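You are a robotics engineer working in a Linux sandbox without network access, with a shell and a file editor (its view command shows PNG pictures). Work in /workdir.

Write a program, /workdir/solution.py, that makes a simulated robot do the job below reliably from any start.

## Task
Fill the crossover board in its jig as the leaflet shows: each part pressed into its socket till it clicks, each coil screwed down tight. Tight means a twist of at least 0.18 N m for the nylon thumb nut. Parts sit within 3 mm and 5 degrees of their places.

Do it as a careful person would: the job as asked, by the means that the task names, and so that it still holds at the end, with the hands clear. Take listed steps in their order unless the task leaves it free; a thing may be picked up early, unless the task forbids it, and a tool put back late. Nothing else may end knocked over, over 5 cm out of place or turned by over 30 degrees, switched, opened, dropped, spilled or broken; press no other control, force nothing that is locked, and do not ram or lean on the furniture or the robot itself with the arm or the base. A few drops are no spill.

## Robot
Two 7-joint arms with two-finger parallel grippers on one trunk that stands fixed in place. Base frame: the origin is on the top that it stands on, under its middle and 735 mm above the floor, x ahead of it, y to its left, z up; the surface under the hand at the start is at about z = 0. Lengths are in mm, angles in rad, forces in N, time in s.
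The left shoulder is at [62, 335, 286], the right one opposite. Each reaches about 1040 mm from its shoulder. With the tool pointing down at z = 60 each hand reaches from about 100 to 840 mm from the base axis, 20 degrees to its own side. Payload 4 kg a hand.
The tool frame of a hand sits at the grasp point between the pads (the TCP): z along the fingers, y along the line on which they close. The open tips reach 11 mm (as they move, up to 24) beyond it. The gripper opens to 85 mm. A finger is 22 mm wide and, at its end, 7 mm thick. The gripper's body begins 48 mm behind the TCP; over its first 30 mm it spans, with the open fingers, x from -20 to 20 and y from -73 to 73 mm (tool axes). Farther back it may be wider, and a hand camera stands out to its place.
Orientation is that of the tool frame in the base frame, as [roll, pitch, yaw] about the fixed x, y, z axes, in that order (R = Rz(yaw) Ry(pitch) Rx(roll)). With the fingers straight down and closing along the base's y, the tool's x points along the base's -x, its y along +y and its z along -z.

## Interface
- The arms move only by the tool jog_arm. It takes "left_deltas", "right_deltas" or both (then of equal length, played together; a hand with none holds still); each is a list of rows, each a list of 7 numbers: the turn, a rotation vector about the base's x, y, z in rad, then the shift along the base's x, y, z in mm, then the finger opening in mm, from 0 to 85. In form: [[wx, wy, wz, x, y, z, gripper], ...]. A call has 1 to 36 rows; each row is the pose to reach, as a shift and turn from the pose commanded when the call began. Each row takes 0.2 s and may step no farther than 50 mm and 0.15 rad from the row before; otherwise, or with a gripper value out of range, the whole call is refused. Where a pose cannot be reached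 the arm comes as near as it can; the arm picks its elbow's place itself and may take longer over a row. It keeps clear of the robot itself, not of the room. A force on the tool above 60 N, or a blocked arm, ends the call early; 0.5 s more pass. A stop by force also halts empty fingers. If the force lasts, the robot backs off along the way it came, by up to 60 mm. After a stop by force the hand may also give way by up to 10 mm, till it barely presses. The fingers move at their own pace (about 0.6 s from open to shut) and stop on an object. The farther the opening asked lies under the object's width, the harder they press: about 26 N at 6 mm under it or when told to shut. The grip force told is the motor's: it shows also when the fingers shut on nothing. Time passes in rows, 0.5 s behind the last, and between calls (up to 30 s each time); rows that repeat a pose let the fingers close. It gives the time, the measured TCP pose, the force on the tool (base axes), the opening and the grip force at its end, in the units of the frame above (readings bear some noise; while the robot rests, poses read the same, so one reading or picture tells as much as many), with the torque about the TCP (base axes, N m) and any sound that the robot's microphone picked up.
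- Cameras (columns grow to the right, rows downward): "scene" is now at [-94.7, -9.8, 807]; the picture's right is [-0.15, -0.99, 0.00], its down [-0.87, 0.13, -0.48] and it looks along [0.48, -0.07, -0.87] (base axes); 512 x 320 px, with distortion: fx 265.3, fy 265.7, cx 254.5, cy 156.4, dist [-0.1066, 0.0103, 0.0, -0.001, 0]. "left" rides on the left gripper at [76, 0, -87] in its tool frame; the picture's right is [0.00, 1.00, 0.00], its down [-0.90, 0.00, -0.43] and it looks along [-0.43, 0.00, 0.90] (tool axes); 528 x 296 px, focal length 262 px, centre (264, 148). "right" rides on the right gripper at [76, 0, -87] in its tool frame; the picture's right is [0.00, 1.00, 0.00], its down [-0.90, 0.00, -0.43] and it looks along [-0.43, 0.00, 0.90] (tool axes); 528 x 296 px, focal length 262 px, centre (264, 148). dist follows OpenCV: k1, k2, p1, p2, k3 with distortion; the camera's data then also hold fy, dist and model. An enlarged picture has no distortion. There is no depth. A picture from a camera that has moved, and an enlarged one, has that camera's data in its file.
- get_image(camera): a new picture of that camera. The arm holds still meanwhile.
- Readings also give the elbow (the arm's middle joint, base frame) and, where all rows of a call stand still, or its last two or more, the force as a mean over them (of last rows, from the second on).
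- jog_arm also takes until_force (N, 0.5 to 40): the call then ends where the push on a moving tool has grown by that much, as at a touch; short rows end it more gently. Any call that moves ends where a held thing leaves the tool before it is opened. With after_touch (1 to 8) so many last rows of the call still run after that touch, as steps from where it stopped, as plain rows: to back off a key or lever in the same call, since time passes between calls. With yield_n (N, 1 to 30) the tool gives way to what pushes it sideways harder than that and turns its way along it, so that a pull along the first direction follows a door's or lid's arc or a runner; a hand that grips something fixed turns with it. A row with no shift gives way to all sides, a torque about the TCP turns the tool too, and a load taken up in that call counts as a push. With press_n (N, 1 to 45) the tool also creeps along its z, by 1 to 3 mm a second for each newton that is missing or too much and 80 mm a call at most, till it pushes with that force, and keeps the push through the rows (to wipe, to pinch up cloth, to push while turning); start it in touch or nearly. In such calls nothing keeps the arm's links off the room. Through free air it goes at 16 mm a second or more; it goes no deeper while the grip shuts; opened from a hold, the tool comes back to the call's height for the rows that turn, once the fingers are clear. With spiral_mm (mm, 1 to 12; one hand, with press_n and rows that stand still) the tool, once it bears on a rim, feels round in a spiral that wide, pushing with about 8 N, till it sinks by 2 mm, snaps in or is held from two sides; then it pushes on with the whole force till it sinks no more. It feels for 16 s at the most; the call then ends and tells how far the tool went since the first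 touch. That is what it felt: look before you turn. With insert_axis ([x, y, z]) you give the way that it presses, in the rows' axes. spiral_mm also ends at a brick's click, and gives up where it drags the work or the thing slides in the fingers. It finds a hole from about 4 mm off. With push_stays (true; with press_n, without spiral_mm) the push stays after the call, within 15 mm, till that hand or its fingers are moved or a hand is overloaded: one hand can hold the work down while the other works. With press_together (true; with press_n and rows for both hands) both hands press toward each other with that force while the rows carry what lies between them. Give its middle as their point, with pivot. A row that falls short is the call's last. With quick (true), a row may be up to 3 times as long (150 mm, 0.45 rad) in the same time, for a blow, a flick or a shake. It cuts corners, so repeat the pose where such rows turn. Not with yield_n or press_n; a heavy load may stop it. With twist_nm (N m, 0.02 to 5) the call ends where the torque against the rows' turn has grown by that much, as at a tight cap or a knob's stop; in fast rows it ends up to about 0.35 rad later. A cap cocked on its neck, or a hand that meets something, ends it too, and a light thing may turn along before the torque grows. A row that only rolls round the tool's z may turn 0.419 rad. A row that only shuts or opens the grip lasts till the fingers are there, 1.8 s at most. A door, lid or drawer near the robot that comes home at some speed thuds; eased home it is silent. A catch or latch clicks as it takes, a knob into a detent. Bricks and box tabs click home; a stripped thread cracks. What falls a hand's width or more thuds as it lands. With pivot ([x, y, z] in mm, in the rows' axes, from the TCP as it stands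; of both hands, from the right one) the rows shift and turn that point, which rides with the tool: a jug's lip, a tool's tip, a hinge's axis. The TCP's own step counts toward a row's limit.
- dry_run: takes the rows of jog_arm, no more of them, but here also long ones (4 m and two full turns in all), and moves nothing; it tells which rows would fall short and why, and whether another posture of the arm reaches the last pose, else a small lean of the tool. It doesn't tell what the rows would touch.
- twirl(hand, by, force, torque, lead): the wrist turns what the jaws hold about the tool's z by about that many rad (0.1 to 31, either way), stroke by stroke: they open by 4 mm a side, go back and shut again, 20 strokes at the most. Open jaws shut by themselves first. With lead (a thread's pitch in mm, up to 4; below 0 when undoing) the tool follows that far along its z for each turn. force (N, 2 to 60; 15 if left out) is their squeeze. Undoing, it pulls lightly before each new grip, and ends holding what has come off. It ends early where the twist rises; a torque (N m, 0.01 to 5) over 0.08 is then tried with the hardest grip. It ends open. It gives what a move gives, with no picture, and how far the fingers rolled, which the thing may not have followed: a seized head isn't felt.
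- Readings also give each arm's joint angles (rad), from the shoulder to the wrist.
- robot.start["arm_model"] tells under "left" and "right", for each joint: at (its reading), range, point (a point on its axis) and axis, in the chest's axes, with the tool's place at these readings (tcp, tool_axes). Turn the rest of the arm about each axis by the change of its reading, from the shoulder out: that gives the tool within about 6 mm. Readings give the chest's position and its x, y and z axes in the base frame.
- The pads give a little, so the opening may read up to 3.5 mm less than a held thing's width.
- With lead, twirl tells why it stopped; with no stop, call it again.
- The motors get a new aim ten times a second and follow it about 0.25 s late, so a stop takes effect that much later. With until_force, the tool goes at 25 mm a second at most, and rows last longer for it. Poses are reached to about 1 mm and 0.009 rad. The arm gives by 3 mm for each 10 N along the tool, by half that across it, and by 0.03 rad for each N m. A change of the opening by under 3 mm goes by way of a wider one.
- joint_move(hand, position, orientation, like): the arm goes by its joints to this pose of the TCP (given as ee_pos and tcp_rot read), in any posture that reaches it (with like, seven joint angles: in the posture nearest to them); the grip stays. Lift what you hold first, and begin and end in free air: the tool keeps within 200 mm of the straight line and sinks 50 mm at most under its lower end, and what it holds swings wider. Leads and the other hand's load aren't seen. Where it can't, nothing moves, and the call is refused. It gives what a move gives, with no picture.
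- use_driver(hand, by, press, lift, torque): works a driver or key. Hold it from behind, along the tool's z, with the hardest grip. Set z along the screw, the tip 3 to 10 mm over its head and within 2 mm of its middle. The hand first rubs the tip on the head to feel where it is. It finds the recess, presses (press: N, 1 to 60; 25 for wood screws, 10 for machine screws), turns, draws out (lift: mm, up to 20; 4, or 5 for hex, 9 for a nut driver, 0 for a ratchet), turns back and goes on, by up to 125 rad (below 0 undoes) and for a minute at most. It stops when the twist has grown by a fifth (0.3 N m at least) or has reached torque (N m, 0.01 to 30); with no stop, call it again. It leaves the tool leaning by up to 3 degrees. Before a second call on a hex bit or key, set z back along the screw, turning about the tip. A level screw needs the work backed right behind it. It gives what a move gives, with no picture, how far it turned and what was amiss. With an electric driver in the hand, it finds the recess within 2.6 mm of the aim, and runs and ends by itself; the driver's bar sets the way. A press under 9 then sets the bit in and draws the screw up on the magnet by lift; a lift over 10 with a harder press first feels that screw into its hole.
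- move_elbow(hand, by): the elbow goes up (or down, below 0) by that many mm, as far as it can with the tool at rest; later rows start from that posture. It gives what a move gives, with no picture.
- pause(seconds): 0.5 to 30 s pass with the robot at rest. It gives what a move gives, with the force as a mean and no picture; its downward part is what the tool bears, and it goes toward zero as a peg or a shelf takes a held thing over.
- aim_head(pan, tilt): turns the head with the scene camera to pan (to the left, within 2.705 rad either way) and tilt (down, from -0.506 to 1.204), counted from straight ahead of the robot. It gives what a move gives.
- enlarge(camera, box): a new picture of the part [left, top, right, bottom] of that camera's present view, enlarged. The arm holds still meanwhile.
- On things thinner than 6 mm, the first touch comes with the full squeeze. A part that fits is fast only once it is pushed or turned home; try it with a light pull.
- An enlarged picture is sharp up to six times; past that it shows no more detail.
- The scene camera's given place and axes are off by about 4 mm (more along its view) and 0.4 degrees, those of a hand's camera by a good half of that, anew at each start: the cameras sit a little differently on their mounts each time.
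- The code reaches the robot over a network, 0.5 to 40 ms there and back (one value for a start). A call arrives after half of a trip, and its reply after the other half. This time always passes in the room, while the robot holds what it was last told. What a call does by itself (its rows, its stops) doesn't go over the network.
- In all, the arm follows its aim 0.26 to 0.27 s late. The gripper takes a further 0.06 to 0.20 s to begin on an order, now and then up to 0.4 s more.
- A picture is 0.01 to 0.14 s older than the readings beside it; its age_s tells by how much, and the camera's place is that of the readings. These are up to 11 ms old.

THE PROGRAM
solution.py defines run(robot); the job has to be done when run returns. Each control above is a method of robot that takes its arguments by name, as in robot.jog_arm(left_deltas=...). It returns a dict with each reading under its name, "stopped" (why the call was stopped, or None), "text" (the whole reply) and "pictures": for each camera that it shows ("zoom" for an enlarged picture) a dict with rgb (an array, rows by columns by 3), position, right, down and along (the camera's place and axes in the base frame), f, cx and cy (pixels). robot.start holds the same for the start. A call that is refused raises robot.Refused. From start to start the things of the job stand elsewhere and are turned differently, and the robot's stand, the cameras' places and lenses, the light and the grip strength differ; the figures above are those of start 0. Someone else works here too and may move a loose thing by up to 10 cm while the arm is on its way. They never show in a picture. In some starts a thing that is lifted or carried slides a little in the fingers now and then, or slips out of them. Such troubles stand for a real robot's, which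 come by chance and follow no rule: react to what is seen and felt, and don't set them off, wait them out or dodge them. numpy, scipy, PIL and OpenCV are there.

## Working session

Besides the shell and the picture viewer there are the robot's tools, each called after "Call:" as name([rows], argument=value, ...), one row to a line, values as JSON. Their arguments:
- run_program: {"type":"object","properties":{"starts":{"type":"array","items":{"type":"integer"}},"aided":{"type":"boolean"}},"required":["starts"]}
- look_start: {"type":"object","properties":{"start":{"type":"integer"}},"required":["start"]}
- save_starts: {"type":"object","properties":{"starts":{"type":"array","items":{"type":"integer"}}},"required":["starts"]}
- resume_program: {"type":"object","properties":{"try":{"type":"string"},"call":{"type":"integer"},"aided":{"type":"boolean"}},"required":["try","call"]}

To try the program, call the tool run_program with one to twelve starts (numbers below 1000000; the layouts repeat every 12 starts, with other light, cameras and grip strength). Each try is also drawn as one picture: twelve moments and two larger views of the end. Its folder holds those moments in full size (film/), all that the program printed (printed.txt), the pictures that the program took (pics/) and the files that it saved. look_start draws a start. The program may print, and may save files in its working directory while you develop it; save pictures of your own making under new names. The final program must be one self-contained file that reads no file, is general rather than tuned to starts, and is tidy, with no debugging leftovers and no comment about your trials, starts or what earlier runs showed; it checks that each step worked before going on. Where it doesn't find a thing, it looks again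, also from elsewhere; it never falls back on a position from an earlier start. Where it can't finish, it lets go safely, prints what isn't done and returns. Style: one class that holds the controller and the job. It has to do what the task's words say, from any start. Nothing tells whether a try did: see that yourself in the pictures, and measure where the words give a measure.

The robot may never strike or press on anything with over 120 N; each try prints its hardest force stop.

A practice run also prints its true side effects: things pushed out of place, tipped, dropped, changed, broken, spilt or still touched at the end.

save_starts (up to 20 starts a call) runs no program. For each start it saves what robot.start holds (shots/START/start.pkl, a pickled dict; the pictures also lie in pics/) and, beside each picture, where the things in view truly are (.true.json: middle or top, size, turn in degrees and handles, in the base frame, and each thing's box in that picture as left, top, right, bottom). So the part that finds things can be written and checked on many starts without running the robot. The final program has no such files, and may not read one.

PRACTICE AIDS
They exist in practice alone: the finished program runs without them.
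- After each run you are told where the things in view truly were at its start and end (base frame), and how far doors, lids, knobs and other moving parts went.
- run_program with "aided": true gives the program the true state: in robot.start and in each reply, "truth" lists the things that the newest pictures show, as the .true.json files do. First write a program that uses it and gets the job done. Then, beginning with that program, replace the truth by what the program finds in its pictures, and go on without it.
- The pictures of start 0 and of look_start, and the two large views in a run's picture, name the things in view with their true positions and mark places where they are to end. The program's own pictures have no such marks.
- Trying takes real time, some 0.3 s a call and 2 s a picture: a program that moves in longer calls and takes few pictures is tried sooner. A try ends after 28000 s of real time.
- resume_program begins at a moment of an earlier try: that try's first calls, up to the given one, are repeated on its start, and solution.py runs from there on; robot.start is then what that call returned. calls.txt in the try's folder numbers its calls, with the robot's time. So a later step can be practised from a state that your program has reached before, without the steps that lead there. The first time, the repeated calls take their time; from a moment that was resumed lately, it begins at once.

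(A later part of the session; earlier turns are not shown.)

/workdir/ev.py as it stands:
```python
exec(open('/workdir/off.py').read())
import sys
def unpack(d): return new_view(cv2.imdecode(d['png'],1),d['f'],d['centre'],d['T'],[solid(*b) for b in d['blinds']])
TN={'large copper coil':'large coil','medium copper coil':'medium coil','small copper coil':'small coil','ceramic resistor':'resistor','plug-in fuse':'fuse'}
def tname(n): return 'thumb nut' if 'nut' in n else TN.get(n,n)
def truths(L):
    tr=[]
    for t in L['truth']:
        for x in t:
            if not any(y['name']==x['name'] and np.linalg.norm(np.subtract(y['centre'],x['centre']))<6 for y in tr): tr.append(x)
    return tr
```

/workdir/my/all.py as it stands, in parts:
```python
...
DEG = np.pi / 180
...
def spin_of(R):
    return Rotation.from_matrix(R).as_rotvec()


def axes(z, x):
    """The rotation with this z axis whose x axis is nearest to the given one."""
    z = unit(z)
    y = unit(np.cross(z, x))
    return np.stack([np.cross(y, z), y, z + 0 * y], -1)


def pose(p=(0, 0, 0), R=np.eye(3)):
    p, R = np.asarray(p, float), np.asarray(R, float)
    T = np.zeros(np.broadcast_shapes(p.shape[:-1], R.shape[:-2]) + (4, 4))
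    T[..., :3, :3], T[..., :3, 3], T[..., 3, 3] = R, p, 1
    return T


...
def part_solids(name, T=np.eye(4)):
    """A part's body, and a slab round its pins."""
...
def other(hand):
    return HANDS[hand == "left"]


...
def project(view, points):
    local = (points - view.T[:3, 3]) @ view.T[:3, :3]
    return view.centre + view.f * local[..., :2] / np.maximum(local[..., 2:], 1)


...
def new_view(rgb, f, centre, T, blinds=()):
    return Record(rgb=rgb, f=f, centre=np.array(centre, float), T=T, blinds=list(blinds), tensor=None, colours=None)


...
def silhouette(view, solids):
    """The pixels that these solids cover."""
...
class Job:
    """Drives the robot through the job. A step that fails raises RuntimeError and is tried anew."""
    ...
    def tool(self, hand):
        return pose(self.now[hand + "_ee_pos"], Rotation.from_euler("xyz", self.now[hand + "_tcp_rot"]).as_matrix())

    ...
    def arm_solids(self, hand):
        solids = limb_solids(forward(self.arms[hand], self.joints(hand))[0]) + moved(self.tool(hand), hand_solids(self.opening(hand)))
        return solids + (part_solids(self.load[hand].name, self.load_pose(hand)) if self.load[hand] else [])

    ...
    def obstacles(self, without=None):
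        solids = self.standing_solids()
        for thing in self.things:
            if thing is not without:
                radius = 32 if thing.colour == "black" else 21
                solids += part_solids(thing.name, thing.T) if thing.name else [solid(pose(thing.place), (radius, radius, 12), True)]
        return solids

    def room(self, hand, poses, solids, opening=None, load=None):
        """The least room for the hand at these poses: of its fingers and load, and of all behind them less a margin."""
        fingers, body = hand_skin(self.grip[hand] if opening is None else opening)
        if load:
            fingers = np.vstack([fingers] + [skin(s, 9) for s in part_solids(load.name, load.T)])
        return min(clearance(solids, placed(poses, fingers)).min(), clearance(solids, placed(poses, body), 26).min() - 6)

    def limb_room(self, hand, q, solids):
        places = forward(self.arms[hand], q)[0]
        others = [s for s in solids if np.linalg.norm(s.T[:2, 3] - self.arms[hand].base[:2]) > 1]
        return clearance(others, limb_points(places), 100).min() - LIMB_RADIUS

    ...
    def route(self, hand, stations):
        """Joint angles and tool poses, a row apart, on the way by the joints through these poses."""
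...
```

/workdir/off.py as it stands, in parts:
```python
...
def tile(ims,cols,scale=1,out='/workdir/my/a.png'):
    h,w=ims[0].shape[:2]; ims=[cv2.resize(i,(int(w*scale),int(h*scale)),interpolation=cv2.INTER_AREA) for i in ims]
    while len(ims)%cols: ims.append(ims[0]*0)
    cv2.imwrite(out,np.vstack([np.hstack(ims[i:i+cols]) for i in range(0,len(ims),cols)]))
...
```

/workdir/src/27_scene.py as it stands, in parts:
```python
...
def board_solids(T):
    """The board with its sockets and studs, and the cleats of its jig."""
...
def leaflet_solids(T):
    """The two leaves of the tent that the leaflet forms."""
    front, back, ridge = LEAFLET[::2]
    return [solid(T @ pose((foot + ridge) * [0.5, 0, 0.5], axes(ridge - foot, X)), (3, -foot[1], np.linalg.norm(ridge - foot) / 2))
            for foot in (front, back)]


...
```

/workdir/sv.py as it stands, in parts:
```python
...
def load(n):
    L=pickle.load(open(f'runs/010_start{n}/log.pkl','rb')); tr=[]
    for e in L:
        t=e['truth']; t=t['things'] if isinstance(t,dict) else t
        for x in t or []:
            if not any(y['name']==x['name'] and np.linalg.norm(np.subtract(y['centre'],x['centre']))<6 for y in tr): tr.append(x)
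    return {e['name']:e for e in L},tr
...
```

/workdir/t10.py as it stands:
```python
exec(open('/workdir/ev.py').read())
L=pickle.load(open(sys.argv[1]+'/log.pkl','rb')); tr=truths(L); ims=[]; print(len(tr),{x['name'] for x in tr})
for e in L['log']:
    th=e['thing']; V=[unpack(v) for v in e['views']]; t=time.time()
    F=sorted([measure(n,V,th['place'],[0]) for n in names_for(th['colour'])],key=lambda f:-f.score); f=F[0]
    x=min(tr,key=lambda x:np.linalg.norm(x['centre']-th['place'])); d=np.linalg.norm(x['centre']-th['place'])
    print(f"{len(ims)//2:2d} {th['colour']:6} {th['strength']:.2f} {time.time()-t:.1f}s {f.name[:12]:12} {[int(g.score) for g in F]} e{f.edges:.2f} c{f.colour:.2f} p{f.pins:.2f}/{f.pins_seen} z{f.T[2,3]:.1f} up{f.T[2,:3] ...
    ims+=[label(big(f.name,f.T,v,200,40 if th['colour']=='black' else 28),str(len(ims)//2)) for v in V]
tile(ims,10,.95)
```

Call:
run_program(starts=[13,14,15,16,17,18,19,20,21,22,23], aided=true)

```text
start 13: the program ran to its end; ended at 190 s after 217 calls; force stops 0; side effects: none; picture: runs/013_start13/film.png
truly, at the start (base frame, mm): large copper coil middle [436.0, 75.0, 12.0], turned 71.0 degrees; medium copper coil middle [375.0, 171.0, 10.0], turned 57.0 degrees; small copper coil middle [357.0, 271.0, 9.0], turned 52.0 degrees; blue capacitor middle [582.0, 54.0, 10.0], turned -11.0 degrees; ceramic resistor middle [190.0, -138.0, 6.0], turned -19.0 degrees; yellow capacitor middle [431.0, -575.0, 9.0], turned -1.0 degrees; ceramic resistor middle [233.0, 1.0, 6.0], turned -106.0 degrees; ceramic resistor middle [458.0, -224.0, 6.0], turned -145.0 degrees; yellow capacitor middle [131.0, -6.0, 9.0], turned -129.0 degrees; blue capacitor middle [291.0, -334.0, 10.0],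 turned 68.0 degrees; red capacitor middle [137.0, -180.0, 6.0], turned 172.0 degrees; plug-in fuse middle [328.0, -347.0, 5.0], turned -161.0 degrees; grey terminal block middle [33.0, -454.0, 7.0], turned 0.0 degrees; red capacitor middle [154.0, 60.0, 6.0], turned 19.0 degrees; grey terminal block middle [462.0, 165.0, 7.0], turned -146.0 degrees; nylon thumb nut middle [463.0, -138.0, 7.0], turned -149.0 degrees
truly, at the end (base frame, mm): large copper coil middle [436.0, 75.0, 12.0], turned 71.0 degrees; medium copper coil middle [375.0, 171.0, 10.0], turned 57.0 degrees; small copper coil middle [357.0, 271.0, 9.0], turned 52.0 degrees; blue capacitor middle [582.0, 54.0, 10.0], turned -11.0 degrees; ceramic resistor middle [190.0, -138.0, 6.0], turned -19.0 degrees; yellow capacitor middle [431.0, -575.0, 9.0], turned -1.0 degrees; ceramic resistor middle [233.0, 1.0, 6.0], turned -106.0 degrees; ceramic resistor middle [458.0, -224.0, 6.0], turned -145.0 degrees; yellow capacitor middle [131.0, -6.0, 9.0], turned -129.0 degrees; blue capacitor middle [291.0, -334.0, 10.0], turned 68.0 degrees; green terminal block middle [305.0, -641.0, 7.0], turned -19.0 degrees; red capacitor middle [137.0, -180.0, 6.0], turned 172.0 degrees; plug-in fuse middle [328.0, -347.0, 5.0], turned -161.0 degrees; grey terminal block middle [33.0, -454.0, 7.0], turned 0.0 degrees; red capacitor middle [154.0, 60.0, 6.0], turned 19.0 degrees; grey terminal block middle [462.0, 165.0, 7.0], turned -146.0 degrees
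board [ 315.08 -169.95   20.79] [-0.01  0.03 -0.03] 50.5 124.5892608165741
survey 28 [('carton', array([ 594., -555.])), ('carton', array([595., 219.])), ('rack', array([270., 125.])), ('rack', array([ 264., -512.]))] 81.5 224.95098328590393
blue [573.    56.05  10.  ] 0.81 the left camera has no view of [573.  56.  10.]
white [ 221.   -355.95   10.  ] 0.79 the left hand finds no free way
{'dry_run': [66, 35, 0], 'jog_arm': [66, 240, 183], 'aim_head': [2, 4, 2], 'enlarge': [80, 148, 0], 'move_elbow': [3, 8, 5]} sim 189.7 real 451 cpu 15 MB 304

start 14: the program ran to its end; ended at 174 s after 200 calls; force stops 0; side effects: none; picture: runs/013_start14/film.png
truly, at the start (base frame, mm): large copper coil middle [105.0, 79.0, 12.0], turned -168.0 degrees; medium copper coil middle [296.0, 390.0, 10.0], turned -34.0 degrees; small copper coil middle [452.0, -211.0, 9.0], turned 0.0 degrees; blue capacitor middle [150.0, 230.0, 10.0], turned -112.0 degrees; ceramic resistor middle [446.0, -10.0, 6.0], turned 125.0 degrees; yellow capacitor middle [436.0, -272.0, 12.0], turned -12.0 degrees; ceramic resistor middle [189.0, 288.0, 6.0], turned -16.0 degrees; ceramic resistor middle [373.0, -427.0, 6.0], turned 180.0 degrees; yellow capacitor middle [464.0, 75.0, 9.0], turned -114.0 degrees; green terminal block middle [486.0, -476.0, 7.0], turned -85.0 degrees; red capacitor middle [463.0, 145.0, 6.0], turned 118.0 degrees; plug-in fuse middle [396.0, -355.0, 5.0], turned 68.0 degrees; grey terminal block middle [153.0, -78.0, 7.0], turned -45.0 degrees; red capacitor middle [408.0, 160.0, 6.0], turned -17.0 degrees; grey terminal block middle [479.0, 239.0, 7.0], turned -121.0 degrees; nylon thumb nut middle [445.0, -400.0, 7.0], turned 47.0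 degrees
truly, at the end (base frame, mm): large copper coil middle [105.0, 79.0, 12.0], turned -168.0 degrees; medium copper coil middle [296.0, 390.0, 10.0], turned -34.0 degrees; small copper coil middle [452.0, -211.0, 9.0], turned 0.0 degrees; blue capacitor middle [150.0, 230.0, 10.0], turned -112.0 degrees; ceramic resistor middle [446.0, -10.0, 6.0], turned 125.0 degrees; yellow capacitor middle [436.0, -272.0, 12.0], turned -12.0 degrees; ceramic resistor middle [189.0, 288.0, 6.0], turned -16.0 degrees; ceramic resistor middle [373.0, -427.0, 6.0], turned 180.0 degrees; yellow capacitor middle [464.0, 75.0, 9.0], turned -114.0 degrees; blue capacitor middle [258.0, -534.0, 10.0], turned 177.0 degrees; green terminal block middle [486.0, -476.0, 7.0], turned -85.0 degrees; red capacitor middle [463.0, 145.0, 6.0], turned 118.0 degrees; plug-in fuse middle [396.0, -355.0, 5.0], turned 68.0 degrees; grey terminal block middle [153.0, -78.0, 7.0], turned -45.0 degrees; red capacitor middle [408.0, 160.0, 6.0], turned -17.0 degrees; grey terminal block middle [479.0, 239.0, 7.0], turned -121.0 degrees
board [ 315.11 -120.1    20.74] [-0.04 -0.02 -0.  ] 57.0 134.19059419631958
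survey 25 [('carton', array([ 595., -505.])), ('carton', array([594., 268.])), ('rack', array([253., 169.])), ('rack', array([ 260., -409.]))] 72.9 205.90949296951294
{'dry_run': [60, 30, 0], 'jog_arm': [60, 201, 167], 'move_elbow': [3, 7, 5], 'aim_head': [2, 5, 2], 'enlarge': [75, 129, 0]} sim 173.7 real 385 cpu 13 MB 309

start 15: the program ran to its end; ended at 68 s after 63 calls; force stops 0; side effects: none; picture: runs/013_start15/film.png
truly, at the start (base frame, mm): large copper coil middle [91.0, -60.0, 12.0], turned 2.0 degrees; medium copper coil middle [-20.0, 125.0, 10.0], turned -125.0 degrees; small copper coil middle [360.0, 108.0, 9.0], turned -26.0 degrees; blue capacitor middle [440.0, 144.0, 10.0], turned -145.0 degrees; ceramic resistor middle [124.0, -160.0, 6.0], turned -70.0 degrees; yellow capacitor middle [147.0, -283.0, 9.0], turned -176.0 degrees; ceramic resistor middle [331.0, 339.0, 6.0], turned 116.0 degrees; yellow capacitor middle [261.0, 127.0, 9.0], turned 115.0 degrees; blue capacitor middle [350.0, -352.0, 10.0], turned 166.0 degrees; green terminal block middle [368.0, -487.0, 7.0], turned -80.0 degrees; red capacitor middle [389.0, -103.0, 6.0], turned 149.0 degrees; plug-in fuse middle [446.0, -542.0, 5.0], turned -149.0 degrees; grey terminal block middle [104.0, -194.0, 7.0], turned -118.0 degrees; red capacitor middle [385.0, 169.0, 6.0], turned 178.0 degrees; grey terminal block middle [324.0, 243.0, 7.0], turned 111.0 degrees; nylon thumb nut middle [436.0, -470.0, 7.0], turned 13.0 degrees
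truly, at the end (base frame, mm): large copper coil middle [91.0, -60.0, 12.0], turned 2.0 degrees; medium copper coil middle [-20.0, 125.0, 10.0], turned -125.0 degrees; small copper coil middle [360.0, 108.0, 9.0], turned -26.0 degrees; blue capacitor middle [440.0, 144.0, 10.0], turned -145.0 degrees; ceramic resistor middle [124.0, -160.0, 6.0], turned -70.0 degrees; yellow capacitor middle [147.0, -283.0, 9.0], turned -176.0 degrees; ceramic resistor middle [331.0, 339.0, 6.0], turned 116.0 degrees; ceramic resistor middle [310.0, -609.0, 6.0], turned 69.0 degrees; yellow capacitor middle [261.0, 127.0, 9.0], turned 115.0 degrees; blue capacitor middle [350.0, -352.0, 10.0], turned 166.0 degrees; green terminal block middle [368.0, -487.0, 7.0], turned -80.0 degrees; red capacitor middle [389.0, -103.0, 6.0], turned 149.0 degrees; plug-in fuse middle [446.0, -542.0, 5.0], turned -149.0 degrees; grey terminal block middle [104.0, -194.0, 7.0], turned -118.0 degrees; red capacitor middle [385.0, 169.0, 6.0], turned 178.0 degrees; grey terminal block middle [324.0, 243.0, 7.0], turned 111.0 degrees
board [ 264.92 -170.11   20.75] [-0.03  0.02 -0.05] 47.3 118.25337147712708
Traceback (most recent call last):
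  File "solution.py", line 1274, in run
    j.survey(); print('survey',len(j.things),[(f.name,f.T[:2,3].round()) for f in j.fixtures],j.now['time'],time.time()-j.t0)
    ~~~~~~~~^^
  File "solution.py", line 1227, in survey
    self.scan(point)
    ~~~~~~~~~^^^^^^^
  File "solution.py", line 1231, in scan
    plan = self.hand_plan(hand, point, distance)
  File "solution.py", line 1162, in hand_plan
    self.travel(hand, viewpoint.T)
    ~~~~~~~~~~~^^^^^^^^^^^^^^^^^^^
  File "solution.py", line 1264, in travel
    try: return super().travel(hand,goal,*a)
                ~~~~~~~~~~~~~~^^^^^^^^^^^^^^
  File "solution.py", line 1071, in travel
    self.follow(hand, *route)
    ~~~~~~~~~~~^^^^^^^^^^^^^^
  File "solution.py", line 1079, in follow
    self.jog(hand, path[:count])
    ~~~~~~~~^^^^^^^^^^^^^^^^^^^^
  File "solution.py", line 1009, in jog
    reply = self.call("jog_arm", **{hand + "_deltas": self.rows(hand, np.asarray(path))}, **options)
  File "solution.py", line 1255, in call
    t=time.time(); s0=self.now['time']; r=super().call(control,**a)
                                          ~~~~~~~~~~~~^^^^^^^^^^^^^
  File "solution.py", line 946, in call
    raise RuntimeError(f"{control} was refused: {refusal}") from None
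RuntimeError: jog_arm was refused: row 1 steps farther than a row can; nothing moved
{'dry_run': [16, 19, 0], 'jog_arm': [15, 88, 65], 'aim_head': [2, 5, 2], 'enlarge': [29, 71, 0]} sim 67.3 real 193 cpu 10 MB 322

start 16: the program ran to its end; ended at 206 s after 238 calls; force stops 0; side effects: none; picture: runs/013_start16/film.png
truly, at the start (base frame, mm): large copper coil middle [412.0, 164.0, 12.0], turned -30.0 degrees; medium copper coil middle [433.0, 272.0, 10.0], turned 43.0 degrees; small copper coil middle [47.0, 134.0, 9.0], turned -78.0 degrees; blue capacitor middle [310.0, 343.0, 10.0], turned -8.0 degrees; ceramic resistor middle [73.0, 196.0, 6.0], turned -114.0 degrees; yellow capacitor middle [285.0, -541.0, 9.0], turned -116.0 degrees; ceramic resistor middle [424.0, 67.0, 6.0], turned -23.0 degrees; yellow capacitor middle [437.0, 4.0, 12.0], turned 175.0 degrees; blue capacitor middle [316.0, -592.0, 10.0], turned -76.0 degrees; green terminal block middle [302.0, -283.0, 7.0], turned -104.0 degrees; red capacitor middle [459.0, 55.0, 6.0], turned -105.0 degrees; plug-in fuse middle [183.0, -208.0, 5.0], turned -129.0 degrees; grey terminal block middle [467.0, -66.0, 7.0], turned 127.0 degrees; red capacitor middle [276.0, 287.0, 10.0], turned -179.0 degrees; grey terminal block middle [436.0, 377.0, 7.0], turned 37.0 degrees; nylon thumb nut middle [144.0, -204.0, 7.0], turned -40.0 degrees
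truly, at the end (base frame, mm): large copper coil middle [412.0, 164.0, 12.0], turned -30.0 degrees; medium copper coil middle [433.0, 272.0, 10.0], turned 43.0 degrees; small copper coil middle [47.0, 134.0, 9.0], turned -78.0 degrees; blue capacitor middle [310.0, 343.0, 10.0], turned -8.0 degrees; ceramic resistor middle [73.0, 196.0, 6.0], turned -114.0 degrees; yellow capacitor middle [285.0, -541.0, 9.0], turned -116.0 degrees; ceramic resistor middle [424.0, 67.0, 6.0], turned -23.0 degrees; ceramic resistor middle [154.0, -526.0, 6.0], turned -68.0 degrees; yellow capacitor middle [437.0, 4.0, 12.0], turned 175.0 degrees; blue capacitor middle [316.0, -592.0, 10.0], turned -76.0 degrees; green terminal block middle [302.0, -283.0, 7.0], turned -104.0 degrees; red capacitor middle [459.0, 55.0, 6.0], turned -105.0 degrees; plug-in fuse middle [183.0, -208.0, 5.0], turned -129.0 degrees; grey terminal block middle [467.0, -66.0, 7.0], turned 127.0 degrees; red capacitor middle [276.0, 287.0, 10.0], turned -179.0 degrees; grey terminal block middle [436.0, 377.0, 7.0], turned 37.0 degrees
board [ 315.   -120.01   20.86] [0.02 0.03 0.  ] 54.7 125.62331581115723
survey 28 [('carton', array([595., 268.])), ('rack', array([284., 174.])), ('rack', array([ 270., -418.]))] 74.5 193.44567203521729
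{'dry_run': [74, 36, 0], 'jog_arm': [74, 249, 199], 'aim_head': [2, 4, 2], 'enlarge': [85, 149, 0], 'move_elbow': [3, 9, 4]} sim 206.1 real 462 cpu 14 MB 309

start 17: the program ran to its end; ended at 207 s after 238 calls; force stops 0; side effects: none; picture: runs/013_start17/film.png
truly, at the start (base frame, mm): large copper coil middle [303.0, 315.0, 12.0], turned -35.0 degrees; medium copper coil middle [399.0, 332.0, 10.0], turned -74.0 degrees; small copper coil middle [414.0, 39.0, 9.0], turned -125.0 degrees; blue capacitor middle [444.0, -149.0, 10.0], turned 99.0 degrees; ceramic resistor middle [141.0, -79.0, 6.0], turned 118.0 degrees; yellow capacitor middle [454.0, -434.0, 9.0], turned -49.0 degrees; ceramic resistor middle [475.0, 227.0, 6.0], turned -80.0 degrees; yellow capacitor middle [149.0, -160.0, 15.0], turned 112.0 degrees; blue capacitor middle [43.0, -495.0, 10.0], turned 134.0 degrees; green terminal block middle [382.0, -338.0, 7.0], turned 137.0 degrees; red capacitor middle [184.0, -175.0, 6.0], turned -146.0 degrees; plug-in fuse middle [406.0, -551.0, 5.0], turned -166.0 degrees; grey terminal block middle [203.0, -256.0, 7.0], turned 87.0 degrees; red capacitor middle [70.0, 44.0, 6.0], turned -34.0 degrees; grey terminal block middle [441.0, 118.0, 7.0], turned 22.0 degrees; nylon thumb nut middle [430.0, -497.0, 7.0], turned -96.0 degrees
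truly, at the end (base frame, mm): large copper coil middle [303.0, 315.0, 12.0], turned -35.0 degrees; medium copper coil middle [399.0, 332.0, 10.0], turned -74.0 degrees; small copper coil middle [414.0, 39.0, 9.0], turned -125.0 degrees; blue capacitor middle [444.0, -149.0, 10.0], turned 99.0 degrees; ceramic resistor middle [141.0, -79.0, 6.0], turned 118.0 degrees; yellow capacitor middle [454.0, -434.0, 9.0], turned -49.0 degrees; ceramic resistor middle [475.0, 227.0, 6.0], turned -80.0 degrees; ceramic resistor middle [77.0, -437.0, 6.0], turned 53.0 degrees; yellow capacitor middle [149.0, -160.0, 15.0], turned 112.0 degrees; blue capacitor middle [43.0, -495.0, 10.0], turned 134.0 degrees; green terminal block middle [382.0, -338.0, 7.0], turned 137.0 degrees; red capacitor middle [184.0, -175.0, 6.0], turned -146.0 degrees; plug-in fuse middle [406.0, -551.0, 5.0], turned -166.0 degrees; grey terminal block middle [203.0, -256.0, 7.0], turned 87.0 degrees; red capacitor middle [70.0, 44.0, 6.0], turned -34.0 degrees; grey terminal block middle [441.0, 118.0, 7.0], turned 22.0 degrees
board [ 314.85 -170.06   20.83] [-0.    0.03 -0.11] 51.6 129.06723809242249
survey 27 [('carton', array([ 594., -557.])), ('carton', array([595., 218.])), ('rack', array([271., 125.])), ('rack', array([ 270., -465.]))] 85.1 241.85390162467957
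{'dry_run': [73, 34, 0], 'jog_arm': [73, 223, 203], 'move_elbow': [1, 6, 2], 'aim_head': [2, 4, 2], 'enlarge': [89, 145, 0]} sim 207.2 real 429 cpu 15 MB 313

start 18: the program ran to its end; ended at 170 s after 178 calls; force stops 0; side effects: none; picture: runs/013_start18/film.png
truly, at the start (base frame, mm): large copper coil middle [430.0, 61.0, 12.0], turned -155.0 degrees; medium copper coil middle [448.0, 223.0, 10.0], turned 140.0 degrees; small copper coil middle [161.0, -137.0, 9.0], turned -36.0 degrees; blue capacitor middle [351.0, 287.0, 10.0], turned 11.0 degrees; ceramic resistor middle [75.0, 125.0, 6.0], turned -46.0 degrees; yellow capacitor middle [462.0, -430.0, 9.0], turned 127.0 degrees; ceramic resistor middle [392.0, 145.0, 6.0], turned 174.0 degrees; ceramic resistor middle [441.0, -257.0, 6.0], turned 73.0 degrees; yellow capacitor middle [148.0, 236.0, 9.0], turned -110.0 degrees; blue capacitor middle [365.0, -392.0, 10.0], turned -75.0 degrees; green terminal block middle [164.0, -221.0, 7.0], turned -114.0 degrees; red capacitor middle [277.0, 7.0, 6.0], turned 178.0 degrees; plug-in fuse middle [373.0, -489.0, 5.0], turned -103.0 degrees; grey terminal block middle [290.0, -598.0, 7.0], turned 27.0 degrees; red capacitor middle [431.0, 133.0, 6.0], turned -107.0 degrees; grey terminal block middle [388.0, 217.0, 7.0], turned -49.0 degrees
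truly, at the end (base frame, mm): large copper coil middle [430.0, 61.0, 12.0], turned -155.0 degrees; medium copper coil middle [448.0, 223.0, 10.0], turned 140.0 degrees; small copper coil middle [161.0, -137.0, 9.0], turned -36.0 degrees; blue capacitor middle [351.0, 287.0, 10.0], turned 11.0 degrees; ceramic resistor middle [75.0, 125.0, 6.0], turned -46.0 degrees; yellow capacitor middle [462.0, -430.0, 9.0], turned 127.0 degrees; ceramic resistor middle [392.0, 145.0, 6.0], turned 174.0 degrees; ceramic resistor middle [441.0, -257.0, 6.0], turned 73.0 degrees; yellow capacitor middle [148.0, 236.0, 9.0], turned -110.0 degrees; blue capacitor middle [365.0, -392.0, 10.0], turned -75.0 degrees; green terminal block middle [164.0, -221.0, 7.0], turned -114.0 degrees; red capacitor middle [277.0, 7.0, 6.0], turned 178.0 degrees; plug-in fuse middle [373.0, -489.0, 5.0], turned -103.0 degrees; grey terminal block middle [290.0, -598.0, 7.0], turned 27.0 degrees; red capacitor middle [431.0, 133.0, 6.0], turned -107.0 degrees; grey terminal block middle [388.0, 217.0, 7.0], turned -49.0 degrees
board [ 314.91 -169.99   20.9 ] [ 0.02  0.04 -0.05] 54.2 151.76313519477844
survey 25 [('carton', array([ 595., -555.])), ('carton', array([594., 218.])), ('rack', array([271., 125.])), ('rack', array([ 270., -465.]))] 85.4 230.43747878074646
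grey [ -19.46 -300.84   10.  ] 0.57 the left hand finds no free way
grey [  16.54 -360.84   10.  ] 0.55 the left camera has no view of [  17. -361.   10.]
blue [ 368.   -391.99   10.  ] 0.84 the left camera has no view of [ 368. -392.   10.]
white [ 441.   -301.99   10.  ] 0.8 the left camera has no view of [ 441. -302.   10.]
white [ 441.   -260.99   10.  ] 0.84 the left camera has no view of [ 441. -261.   10.]
white [404.    57.01  10.  ] 0.48 the left camera has no view of [404.  57.  10.]
{'dry_run': [53, 30, 0], 'jog_arm': [53, 177, 163], 'aim_head': [2, 4, 2], 'enlarge': [67, 101, 0], 'move_elbow': [3, 10, 5]} sim 170.1 real 340 cpu 18 MB 304

start 19: the program ran to its end; ended at 239 s after 241 calls; force stops 0; side effects: none; picture: runs/013_start19/film.png
truly, at the start (base frame, mm): large copper coil middle [439.0, 63.0, 12.0], turned -152.0 degrees; medium copper coil middle [49.0, 104.0, 10.0], turned 100.0 degrees; small copper coil middle [435.0, 243.0, 9.0], turned 171.0 degrees; blue capacitor middle [119.0, 76.0, 10.0], turned -127.0 degrees; ceramic resistor middle [456.0, -35.0, 6.0], turned -109.0 degrees; yellow capacitor middle [98.0, -224.0, 9.0], turned 144.0 degrees; ceramic resistor middle [434.0, 357.0, 6.0], turned 72.0 degrees; ceramic resistor middle [387.0, -461.0, 6.0], turned 134.0 degrees; yellow capacitor middle [376.0, 231.0, 9.0], turned -178.0 degrees; green terminal block middle [408.0, -517.0, 7.0], turned 37.0 degrees; red capacitor middle [329.0, 273.0, 6.0], turned -62.0 degrees; plug-in fuse middle [468.0, -351.0, 5.0], turned -101.0 degrees; grey terminal block middle [212.0, -281.0, 7.0], turned 66.0 degrees; red capacitor middle [146.0, -50.0, 6.0], turned -69.0 degrees; grey terminal block middle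 [311.0, 302.0, 7.0], turned 25.0 degrees; nylon thumb nut middle [191.0, -140.0, 7.0], turned 78.0 degrees
truly, at the end (base frame, mm): large copper coil middle [439.0, 63.0, 12.0], turned -152.0 degrees; medium copper coil middle [49.0, 104.0, 10.0], turned 100.0 degrees; small copper coil middle [435.0, 243.0, 9.0], turned 171.0 degrees; blue capacitor middle [119.0, 76.0, 10.0], turned -127.0 degrees; ceramic resistor middle [456.0, -35.0, 6.0], turned -109.0 degrees; yellow capacitor middle [98.0, -224.0, 9.0], turned 144.0 degrees; ceramic resistor middle [434.0, 357.0, 6.0], turned 72.0 degrees; ceramic resistor middle [387.0, -461.0, 6.0], turned 134.0 degrees; yellow capacitor middle [376.0, 231.0, 9.0], turned -178.0 degrees; blue capacitor middle [150.0, -496.0, 10.0], turned 59.0 degrees; green terminal block middle [408.0, -517.0, 7.0], turned 37.0 degrees; plug-in fuse middle [468.0, -351.0, 5.0], turned -101.0 degrees; grey terminal block middle [212.0, -281.0, 7.0], turned 66.0 degrees; red capacitor middle [146.0, -50.0, 6.0], turned -69.0 degrees; nylon thumb nut middle [191.0, -140.0, 7.0], turned 78.0 degrees; nylon thumb nut middle [467.0, -224.0, 7.0], turned 91.0 degrees
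board [ 314.97 -170.09   20.81] [-0.01  0.07 -0.06] 56.1 134.07183074951172
survey 29 [('carton', array([ 594., -556.])), ('carton', array([594., 218.])), ('rack', array([317.,  98.])), ('rack', array([ 271., -466.]))] 87.0 234.59817028045654
grey [ 148.82 -464.91   10.  ] 0.62 the left hand finds no free way
{'dry_run': [75, 38, 0], 'jog_arm': [75, 252, 232], 'aim_head': [2, 6, 2], 'enlarge': [86, 135, 0], 'move_elbow': [3, 7, 5]} sim 239.2 real 454 cpu 14 MB 303

start 20: the program ran to its end; ended at 230 s after 259 calls; force stops 0; side effects: none; picture: runs/013_start20/film.png
truly, at the start (base frame, mm): large copper coil middle [434.0, 188.0, 12.0], turned -111.0 degrees; medium copper coil middle [94.0, -42.0, 10.0], turned -81.0 degrees; small copper coil middle [453.0, -36.0, 9.0], turned -158.0 degrees; blue capacitor middle [86.0, 80.0, 10.0], turned 71.0 degrees; ceramic resistor middle [264.0, 283.0, 6.0], turned 11.0 degrees; yellow capacitor middle [437.0, -272.0, 9.0], turned 18.0 degrees; ceramic resistor middle [138.0, 6.0, 6.0], turned -39.0 degrees; ceramic resistor middle [175.0, -404.0, 6.0], turned 177.0 degrees; yellow capacitor middle [161.0, 228.0, 9.0], turned 17.0 degrees; blue capacitor middle [451.0, -415.0, 10.0], turned 84.0 degrees; green terminal block middle [400.0, -550.0, 7.0], turned 170.0 degrees; red capacitor middle [356.0, 209.0, 6.0], turned 169.0 degrees; grey terminal block middle [431.0, -542.0, 7.0], turned 47.0 degrees; red capacitor middle [434.0, 39.0, 6.0], turned -14.0 degrees; grey terminal block middle [193.0, -85.0, 7.0], turned -147.0 degrees; nylon thumb nut middle [165.0, -321.0, 7.0], turned 178.0 degrees
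truly, at the end (base frame, mm): large copper coil middle [434.0, 188.0, 12.0], turned -111.0 degrees; medium copper coil middle [94.0, -42.0, 10.0], turned -81.0 degrees; small copper coil middle [453.0, -36.0, 9.0], turned -158.0 degrees; blue capacitor middle [86.0, 80.0, 10.0], turned 71.0 degrees; ceramic resistor middle [264.0, 283.0, 6.0], turned 11.0 degrees; yellow capacitor middle [437.0, -272.0, 9.0], turned 18.0 degrees; ceramic resistor middle [138.0, 6.0, 6.0], turned -39.0 degrees; ceramic resistor middle [175.0, -404.0, 6.0], turned 177.0 degrees; yellow capacitor middle [161.0, 228.0, 9.0], turned 17.0 degrees; blue capacitor middle [451.0, -415.0, 10.0], turned 84.0 degrees; green terminal block middle [400.0, -550.0, 7.0], turned 170.0 degrees; red capacitor middle [356.0, 209.0, 6.0], turned 169.0 degrees; plug-in fuse middle [115.0, -575.0, 5.0], turned -139.0 degrees; grey terminal block middle [431.0, -542.0, 7.0], turned 47.0 degrees; red capacitor middle [434.0, 39.0, 6.0], turned -14.0 degrees; grey terminal block middle [193.0, -85.0, 7.0], turned -147.0 degrees
board [ 314.98 -170.02   20.83] [0. 0. 0.] 48.8 138.65619826316833
survey 37 [('carton', array([ 595., -555.])), ('carton', array([595., 219.])), ('rack', array([272., 110.])), ('rack', array([ 271., -465.]))] 84.0 233.0897135734558
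white [ 547.99 -376.01   10.  ] 0.44 the left camera has no view of [ 548. -376.   10.]
white [ 592.99 -382.01   10.  ] 0.38 the left camera has no view of [ 593. -382.   10.]
white [ 665.99 -379.01   10.  ] 0.48 the left camera has no view of [ 666. -379.   10.]
white [ 665.99 -321.01   10.  ] 0.41 the left camera has no view of [ 666. -321.   10.]
{'dry_run': [80, 35, 0], 'jog_arm': [80, 226, 225], 'aim_head': [2, 2, 2], 'enlarge': [95, 143, 0], 'move_elbow': [2, 3, 3]} sim 230.1 real 429 cpu 19 MB 304

start 21: the program ran to its end; ended at 260 s after 245 calls; force stops 0; side effects: none; picture: runs/013_start21/film.png
truly, at the start (base frame, mm): large copper coil middle [381.0, 238.0, 12.0], turned 131.0 degrees; medium copper coil middle [17.0, 155.0, 10.0], turned 143.0 degrees; small copper coil middle [399.0, -239.0, 9.0], turned -27.0 degrees; blue capacitor middle [163.0, 230.0, 10.0], turned 92.0 degrees; ceramic resistor middle [153.0, -39.0, 6.0], turned 140.0 degrees; yellow capacitor middle [96.0, -270.0, 9.0], turned -86.0 degrees; ceramic resistor middle [358.0, -31.0, 6.0], turned -12.0 degrees; yellow capacitor middle [124.0, 78.0, 9.0], turned -155.0 degrees; blue capacitor middle [303.0, -496.0, 10.0], turned 138.0 degrees; green terminal block middle [442.0, -586.0, 7.0], turned 112.0 degrees; red capacitor middle [365.0, 118.0, 6.0], turned -169.0 degrees; plug-in fuse middle [396.0, -307.0, 5.0], turned -38.0 degrees; grey terminal block middle [311.0, -600.0, 7.0], turned -77.0 degrees; red capacitor middle [152.0, -116.0, 6.0], turned -176.0 degrees; grey terminal block middle [327.0, -35.0, 7.0], turned -93.0 degrees; nylon thumb nut middle [68.0, -565.0, 7.0], turned -123.0 degrees
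truly, at the end (base frame, mm): large copper coil middle [381.0, 238.0, 12.0], turned 131.0 degrees; medium copper coil middle [17.0, 155.0, 10.0], turned 143.0 degrees; small copper coil middle [399.0, -239.0, 9.0], turned -27.0 degrees; ceramic resistor middle [153.0, -39.0, 6.0], turned 140.0 degrees; yellow capacitor middle [96.0, -270.0, 9.0], turned -86.0 degrees; ceramic resistor middle [358.0, -31.0, 6.0], turned -12.0 degrees; ceramic resistor middle [118.0, -400.0, 6.0], turned 80.0 degrees; yellow capacitor middle [124.0, 78.0, 9.0], turned -155.0 degrees; blue capacitor middle [303.0, -496.0, 10.0], turned 138.0 degrees; green terminal block middle [442.0, -586.0, 7.0], turned 112.0 degrees; red capacitor middle [365.0, 118.0, 6.0], turned -169.0 degrees; plug-in fuse middle [396.0, -307.0, 5.0], turned -38.0 degrees; grey terminal block middle [311.0, -600.0, 7.0], turned -77.0 degrees; red capacitor middle [152.0, -116.0, 6.0], turned -176.0 degrees; grey terminal block middle [327.0, -35.0, 7.0], turned -93.0 degrees; nylon thumb nut middle [68.0, -565.0, 7.0], turned -123.0 degrees
board [ 265.03 -220.05   20.78] [ 0.01  0.04 -0.02] 55.8 131.7694022655487
survey 32 [('carton', array([ 544., -604.])), ('carton', array([545., 169.])), ('rack', array([243.,  46.])), ('rack', array([ 218., -516.]))] 86.0 226.15457725524902
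grey [620.   -39.05  10.  ] 0.64 the left camera has no view of [620. -39.  10.]
grey [ 544.9  -446.09   10.  ] 0.56 the right camera has no view of [ 545. -446.   10.]
grey [ 614.9  -447.09   10.  ] 0.62 the left camera has no view of [ 615. -447.   10.]
white [ 637.9  -419.09   10.  ] 0.37 the left camera has no view of [ 638. -419.   10.]
{'dry_run': [77, 44, 0], 'jog_arm': [77, 291, 251], 'move_elbow': [4, 10, 7], 'aim_head': [2, 5, 2], 'enlarge': [85, 144, 0]} sim 260.1 real 516 cpu 21 MB 304

start 22: the program ran to its end; ended at 177 s after 197 calls; force stops 0; side effects: none; picture: runs/013_start22/film.png
truly, at the start (base frame, mm): large copper coil middle [130.0, 7.0, 12.0], turned -47.0 degrees; medium copper coil middle [335.0, 321.0, 10.0], turned 175.0 degrees; small copper coil middle [411.0, 83.0, 9.0], turned 112.0 degrees; blue capacitor middle [356.0, 165.0, 10.0], turned 89.0 degrees; ceramic resistor middle [180.0, 255.0, 11.0], turned 0.0 degrees; ceramic resistor middle [422.0, 220.0, 6.0], turned 36.0 degrees; ceramic resistor middle [389.0, -319.0, 6.0], turned 115.0 degrees; yellow capacitor middle [268.0, 321.0, 9.0], turned -170.0 degrees; blue capacitor middle [459.0, -375.0, 10.0], turned -158.0 degrees; green terminal block middle [337.0, -344.0, 7.0], turned -90.0 degrees; red capacitor middle [148.0, -145.0, 6.0], turned -88.0 degrees; plug-in fuse middle [396.0, -394.0, 5.0], turned -114.0 degrees; grey terminal block middle [312.0, -282.0, 7.0], turned 171.0 degrees; red capacitor middle [380.0, 254.0, 6.0], turned 11.0 degrees; grey terminal block middle [448.0, 120.0, 7.0], turned -90.0 degrees; nylon thumb nut middle [453.0, -534.0, 7.0], turned 171.0 degrees
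truly, at the end (base frame, mm): large copper coil middle [130.0, 7.0, 12.0], turned -47.0 degrees; medium copper coil middle [335.0, 321.0, 10.0], turned 175.0 degrees; small copper coil middle [411.0, 83.0, 9.0], turned 112.0 degrees; blue capacitor middle [356.0, 165.0, 10.0], turned 89.0 degrees; ceramic resistor middle [180.0, 255.0, 11.0], turned 0.0 degrees; ceramic resistor middle [422.0, 220.0, 6.0], turned 36.0 degrees; ceramic resistor middle [389.0, -319.0, 6.0], turned 115.0 degrees; yellow capacitor middle [268.0, 321.0, 9.0], turned -170.0 degrees; green terminal block middle [337.0, -344.0, 7.0], turned -90.0 degrees; red capacitor middle [148.0, -145.0, 6.0], turned -88.0 degrees; plug-in fuse middle [396.0, -394.0, 5.0], turned -114.0 degrees; grey terminal block middle [312.0, -282.0, 7.0], turned 171.0 degrees; red capacitor middle [380.0, 254.0, 6.0], turned 11.0 degrees; grey terminal block middle [448.0, 120.0, 7.0], turned -90.0 degrees; nylon thumb nut middle [453.0, -534.0, 7.0], turned 171.0 degrees; nylon thumb nut middle [470.0, -127.0, 7.0], turned 69.0 degrees
board [ 315.06 -120.15   20.85] [-0.    0.02 -0.02] 59.0 126.27615809440613
survey 24 [('carton', array([ 594., -506.])), ('carton', array([594., 268.])), ('rack', array([271., 156.])), ('rack', array([ 270., -415.]))] 75.3 188.35561418533325
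grey [421.   120.85  10.  ] 0.57 the left camera has no view of [421. 121.  10.]
{'dry_run': [60, 34, 0], 'jog_arm': [60, 221, 172], 'move_elbow': [2, 9, 3], 'aim_head': [2, 6, 2], 'enlarge': [73, 139, 0]} sim 177.1 real 422 cpu 14 MB 308

start 23: the program ran to its end; ended at 229 s after 238 calls; force stops 0; side effects: none; picture: runs/013_start23/film.png
truly, at the start (base frame, mm): large copper coil middle [256.0, 285.0, 12.0], turned 77.0 degrees; medium copper coil middle [417.0, 261.0, 10.0], turned 94.0 degrees; small copper coil middle [453.0, 28.0, 9.0], turned 144.0 degrees; blue capacitor middle [191.0, -230.0, 10.0], turned -90.0 degrees; ceramic resistor middle [439.0, -193.0, 6.0], turned 174.0 degrees; yellow capacitor middle [451.0, -331.0, 9.0], turned 54.0 degrees; ceramic resistor middle [191.0, 44.0, 6.0], turned -141.0 degrees; ceramic resistor middle [195.0, -385.0, 6.0], turned 82.0 degrees; yellow capacitor middle [404.0, -37.0, 9.0], turned 159.0 degrees; blue capacitor middle [181.0, -274.0, 10.0], turned 147.0 degrees; green terminal block middle [407.0, -722.0, 7.0], turned -129.0 degrees; red capacitor middle [190.0, -65.0, 6.0], turned -102.0 degrees; grey terminal block middle [149.0, -368.0, 7.0], turned 168.0 degrees; red capacitor middle [175.0, -148.0, 6.0], turned 114.0 degrees; grey terminal block middle [108.0, 188.0, 7.0], turned 3.0 degrees; nylon thumb nut middle [454.0, -491.0, 7.0], turned -176.0 degrees
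truly, at the end (base frame, mm): large copper coil middle [256.0, 285.0, 12.0], turned 77.0 degrees; medium copper coil middle [417.0, 261.0, 10.0], turned 94.0 degrees; small copper coil middle [453.0, 28.0, 9.0], turned 144.0 degrees; blue capacitor middle [191.0, -230.0, 10.0], turned -90.0 degrees; ceramic resistor middle [439.0, -193.0, 6.0], turned 174.0 degrees; yellow capacitor middle [451.0, -331.0, 9.0], turned 54.0 degrees; ceramic resistor middle [191.0, 44.0, 6.0], turned -141.0 degrees; ceramic resistor middle [195.0, -385.0, 6.0], turned 82.0 degrees; yellow capacitor middle [404.0, -37.0, 9.0], turned 159.0 degrees; blue capacitor middle [181.0, -274.0, 10.0], turned 147.0 degrees; green terminal block middle [407.0, -722.0, 7.0], turned -129.0 degrees; red capacitor middle [190.0, -65.0, 6.0], turned -102.0 degrees; plug-in fuse middle [207.0, -565.0, 5.0], turned 85.0 degrees; grey terminal block middle [149.0, -368.0, 7.0], turned 168.0 degrees; red capacitor middle [175.0, -148.0, 6.0], turned 114.0 degrees; grey terminal block middle [108.0, 188.0, 7.0], turned 3.0 degrees
board [ 315.07 -219.99   20.79] [ 0.01  0.01 -0.  ] 52.4 140.16945719718933
survey 29 [('carton', array([ 596., -604.])), ('carton', array([595., 169.])), ('rack', array([270.,  75.])), ('rack', array([ 292., -488.]))] 87.4 231.63653588294983
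white [ 241.05 -501.     10.  ] 0.34 the left hand finds no free way
white [ 646.05 -414.     10.  ] 0.3 the left camera has no view of [ 646. -414.   10.]
white [ 679.05 -405.     10.  ] 0.32 the left camera has no view of [ 679. -405.   10.]
white [ 685.05 -438.     10.  ] 0.36 the left camera has no view of [ 685. -438.   10.]
{'dry_run': [73, 35, 0], 'jog_arm': [73, 215, 224], 'move_elbow': [2, 11, 3], 'aim_head': [2, 6, 2], 'enlarge': [88, 127, 0]} sim 229.1 real 408 cpu 16 MB 309
```

```bash
cd /workdir
cat > t11.py <<'E'
exec(open('/workdir/ev.py').read())
ims=[]
for n in (16,20,21,23,13,18):
    r=f'runs/013_start{n}'; L=pickle.load(open(r+'/log.pkl','rb')); im=cv2.imread(sorted(glob.glob(r+'/plan*.jpg'))[0]); B=L['board']
    m=B[1,3]; eye=np.array([-96.7,-6.5,804.8])
    p=new_view(im,eye[2]-10,np.array([m+650-eye[1],780-eye[0]]),pose(eye,axes(-Z,-Y)))
    for s in (board_solids(B),leaflet_solids(L['leaflet']),[part_solids(f['name'],f['T'])[0] for f in L['fixtures']]):
        cv2.drawContours(im,cv2.findContours(silhouette(p,s).astype('u1'),0,1)[0],-1,(0,0,255),2)
    for s in L['things']:
        u,v=project(p,s['place']).astype(int); cv2.circle(im,(u,v),22,(0,255,0),2); cv2.putText(im,f"{s['colour'][:3] if s['colour']!='grey' else 'G'}{s['strength']*10:.0f}",(u+18,v-10),0,.9,(0,255,255),2)
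    ims.append(im); print(n,L['leaflet'][:3,3]-B[:3,3],spin_of(L['leaflet'][:3,:3])/DEG)
tile(ims,3,.47)
class R: Refused=Exception
for f in sorted(glob.glob('runs/013*/fail*.pkl')):
    d=pickle.load(open(f,'rb')); j=Job.__new__(Job); vars(j).update(d); hand,goal,a=d['args']; start=j.tool(hand)
    solids=j.obstacles()+j.arm_solids(other(hand)); rt=j.route(hand,[goal])
    print(f,hand,start[:3,3],goal[:3,3],goal[:3,2],'ends',[round(j.room(hand,T,solids)) for T in (start,goal)],'other',j.tool(other(hand))[:3,3],'limb',[round(j.limb_room(hand,q,solids)) for q in rt[0][::3]],[round(j.room(hand,T,solids)) for T in rt[1][::3]])
E
python3 t11.py
```

```text
16 [291.     4.9  -20.86] [ 0.    0.   -3.36]
20 [286.91  -7.32 -20.83] [ 0.    0.   -2.49]
21 [292.88 -34.41 -20.78] [0.   0.   2.84]
23 [289.27 -27.78 -20.79] [0.   0.   1.27]
13 [287.79 -21.23 -20.79] [0.   0.   0.88]
18 [274.6    3.16 -20.9 ] [ 0.    0.   -0.68]
runs/013_start13/fail119.pkl left [ 257.5 -282.3  107.4] [ 261.34 -350.32  132.35] [ 0.37 -0.   -0.93] ends [20, -23] other [ 343.8 -571.2  270.2] limb [46, 14, -28] [20, 20, 1]
runs/013_start15/fail67.pkl right [ 316.1 -564.3  309.1] [  52.24 -542.66  315.94] [-0.26 -0.26 -0.93] ends [20, 20] other [343.9 567.2 267.9] limb [46, 46, 46] [20, 20, 20]
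runs/013_start18/fail107.pkl left [ 167.4 -136.2  110.1] [ -56.04 -226.87  108.41] [ 0.  0. -1.] ends [20, 16] other [ 342.6 -570.1  270.1] limb [46, 30, 31] [20, -23, 16]
runs/013_start19/fail237.pkl left [ 213.  -383.7   81.4] [ 183.41 -487.43  108.6 ] [-0.   -0.37 -0.93] ends [16, 9] other [ 343.2 -567.9  270.4] limb [27, 7, -10] [17, 20, 14]
runs/013_start23/fail155.pkl left [ 310.  -420.5   80.8] [ 170.62 -468.27   87.2 ] [-0.   -0.37 -0.93] ends [20, -2] other [ 342.1 -567.2  268.7] limb [46, -21] [20, -2]
```

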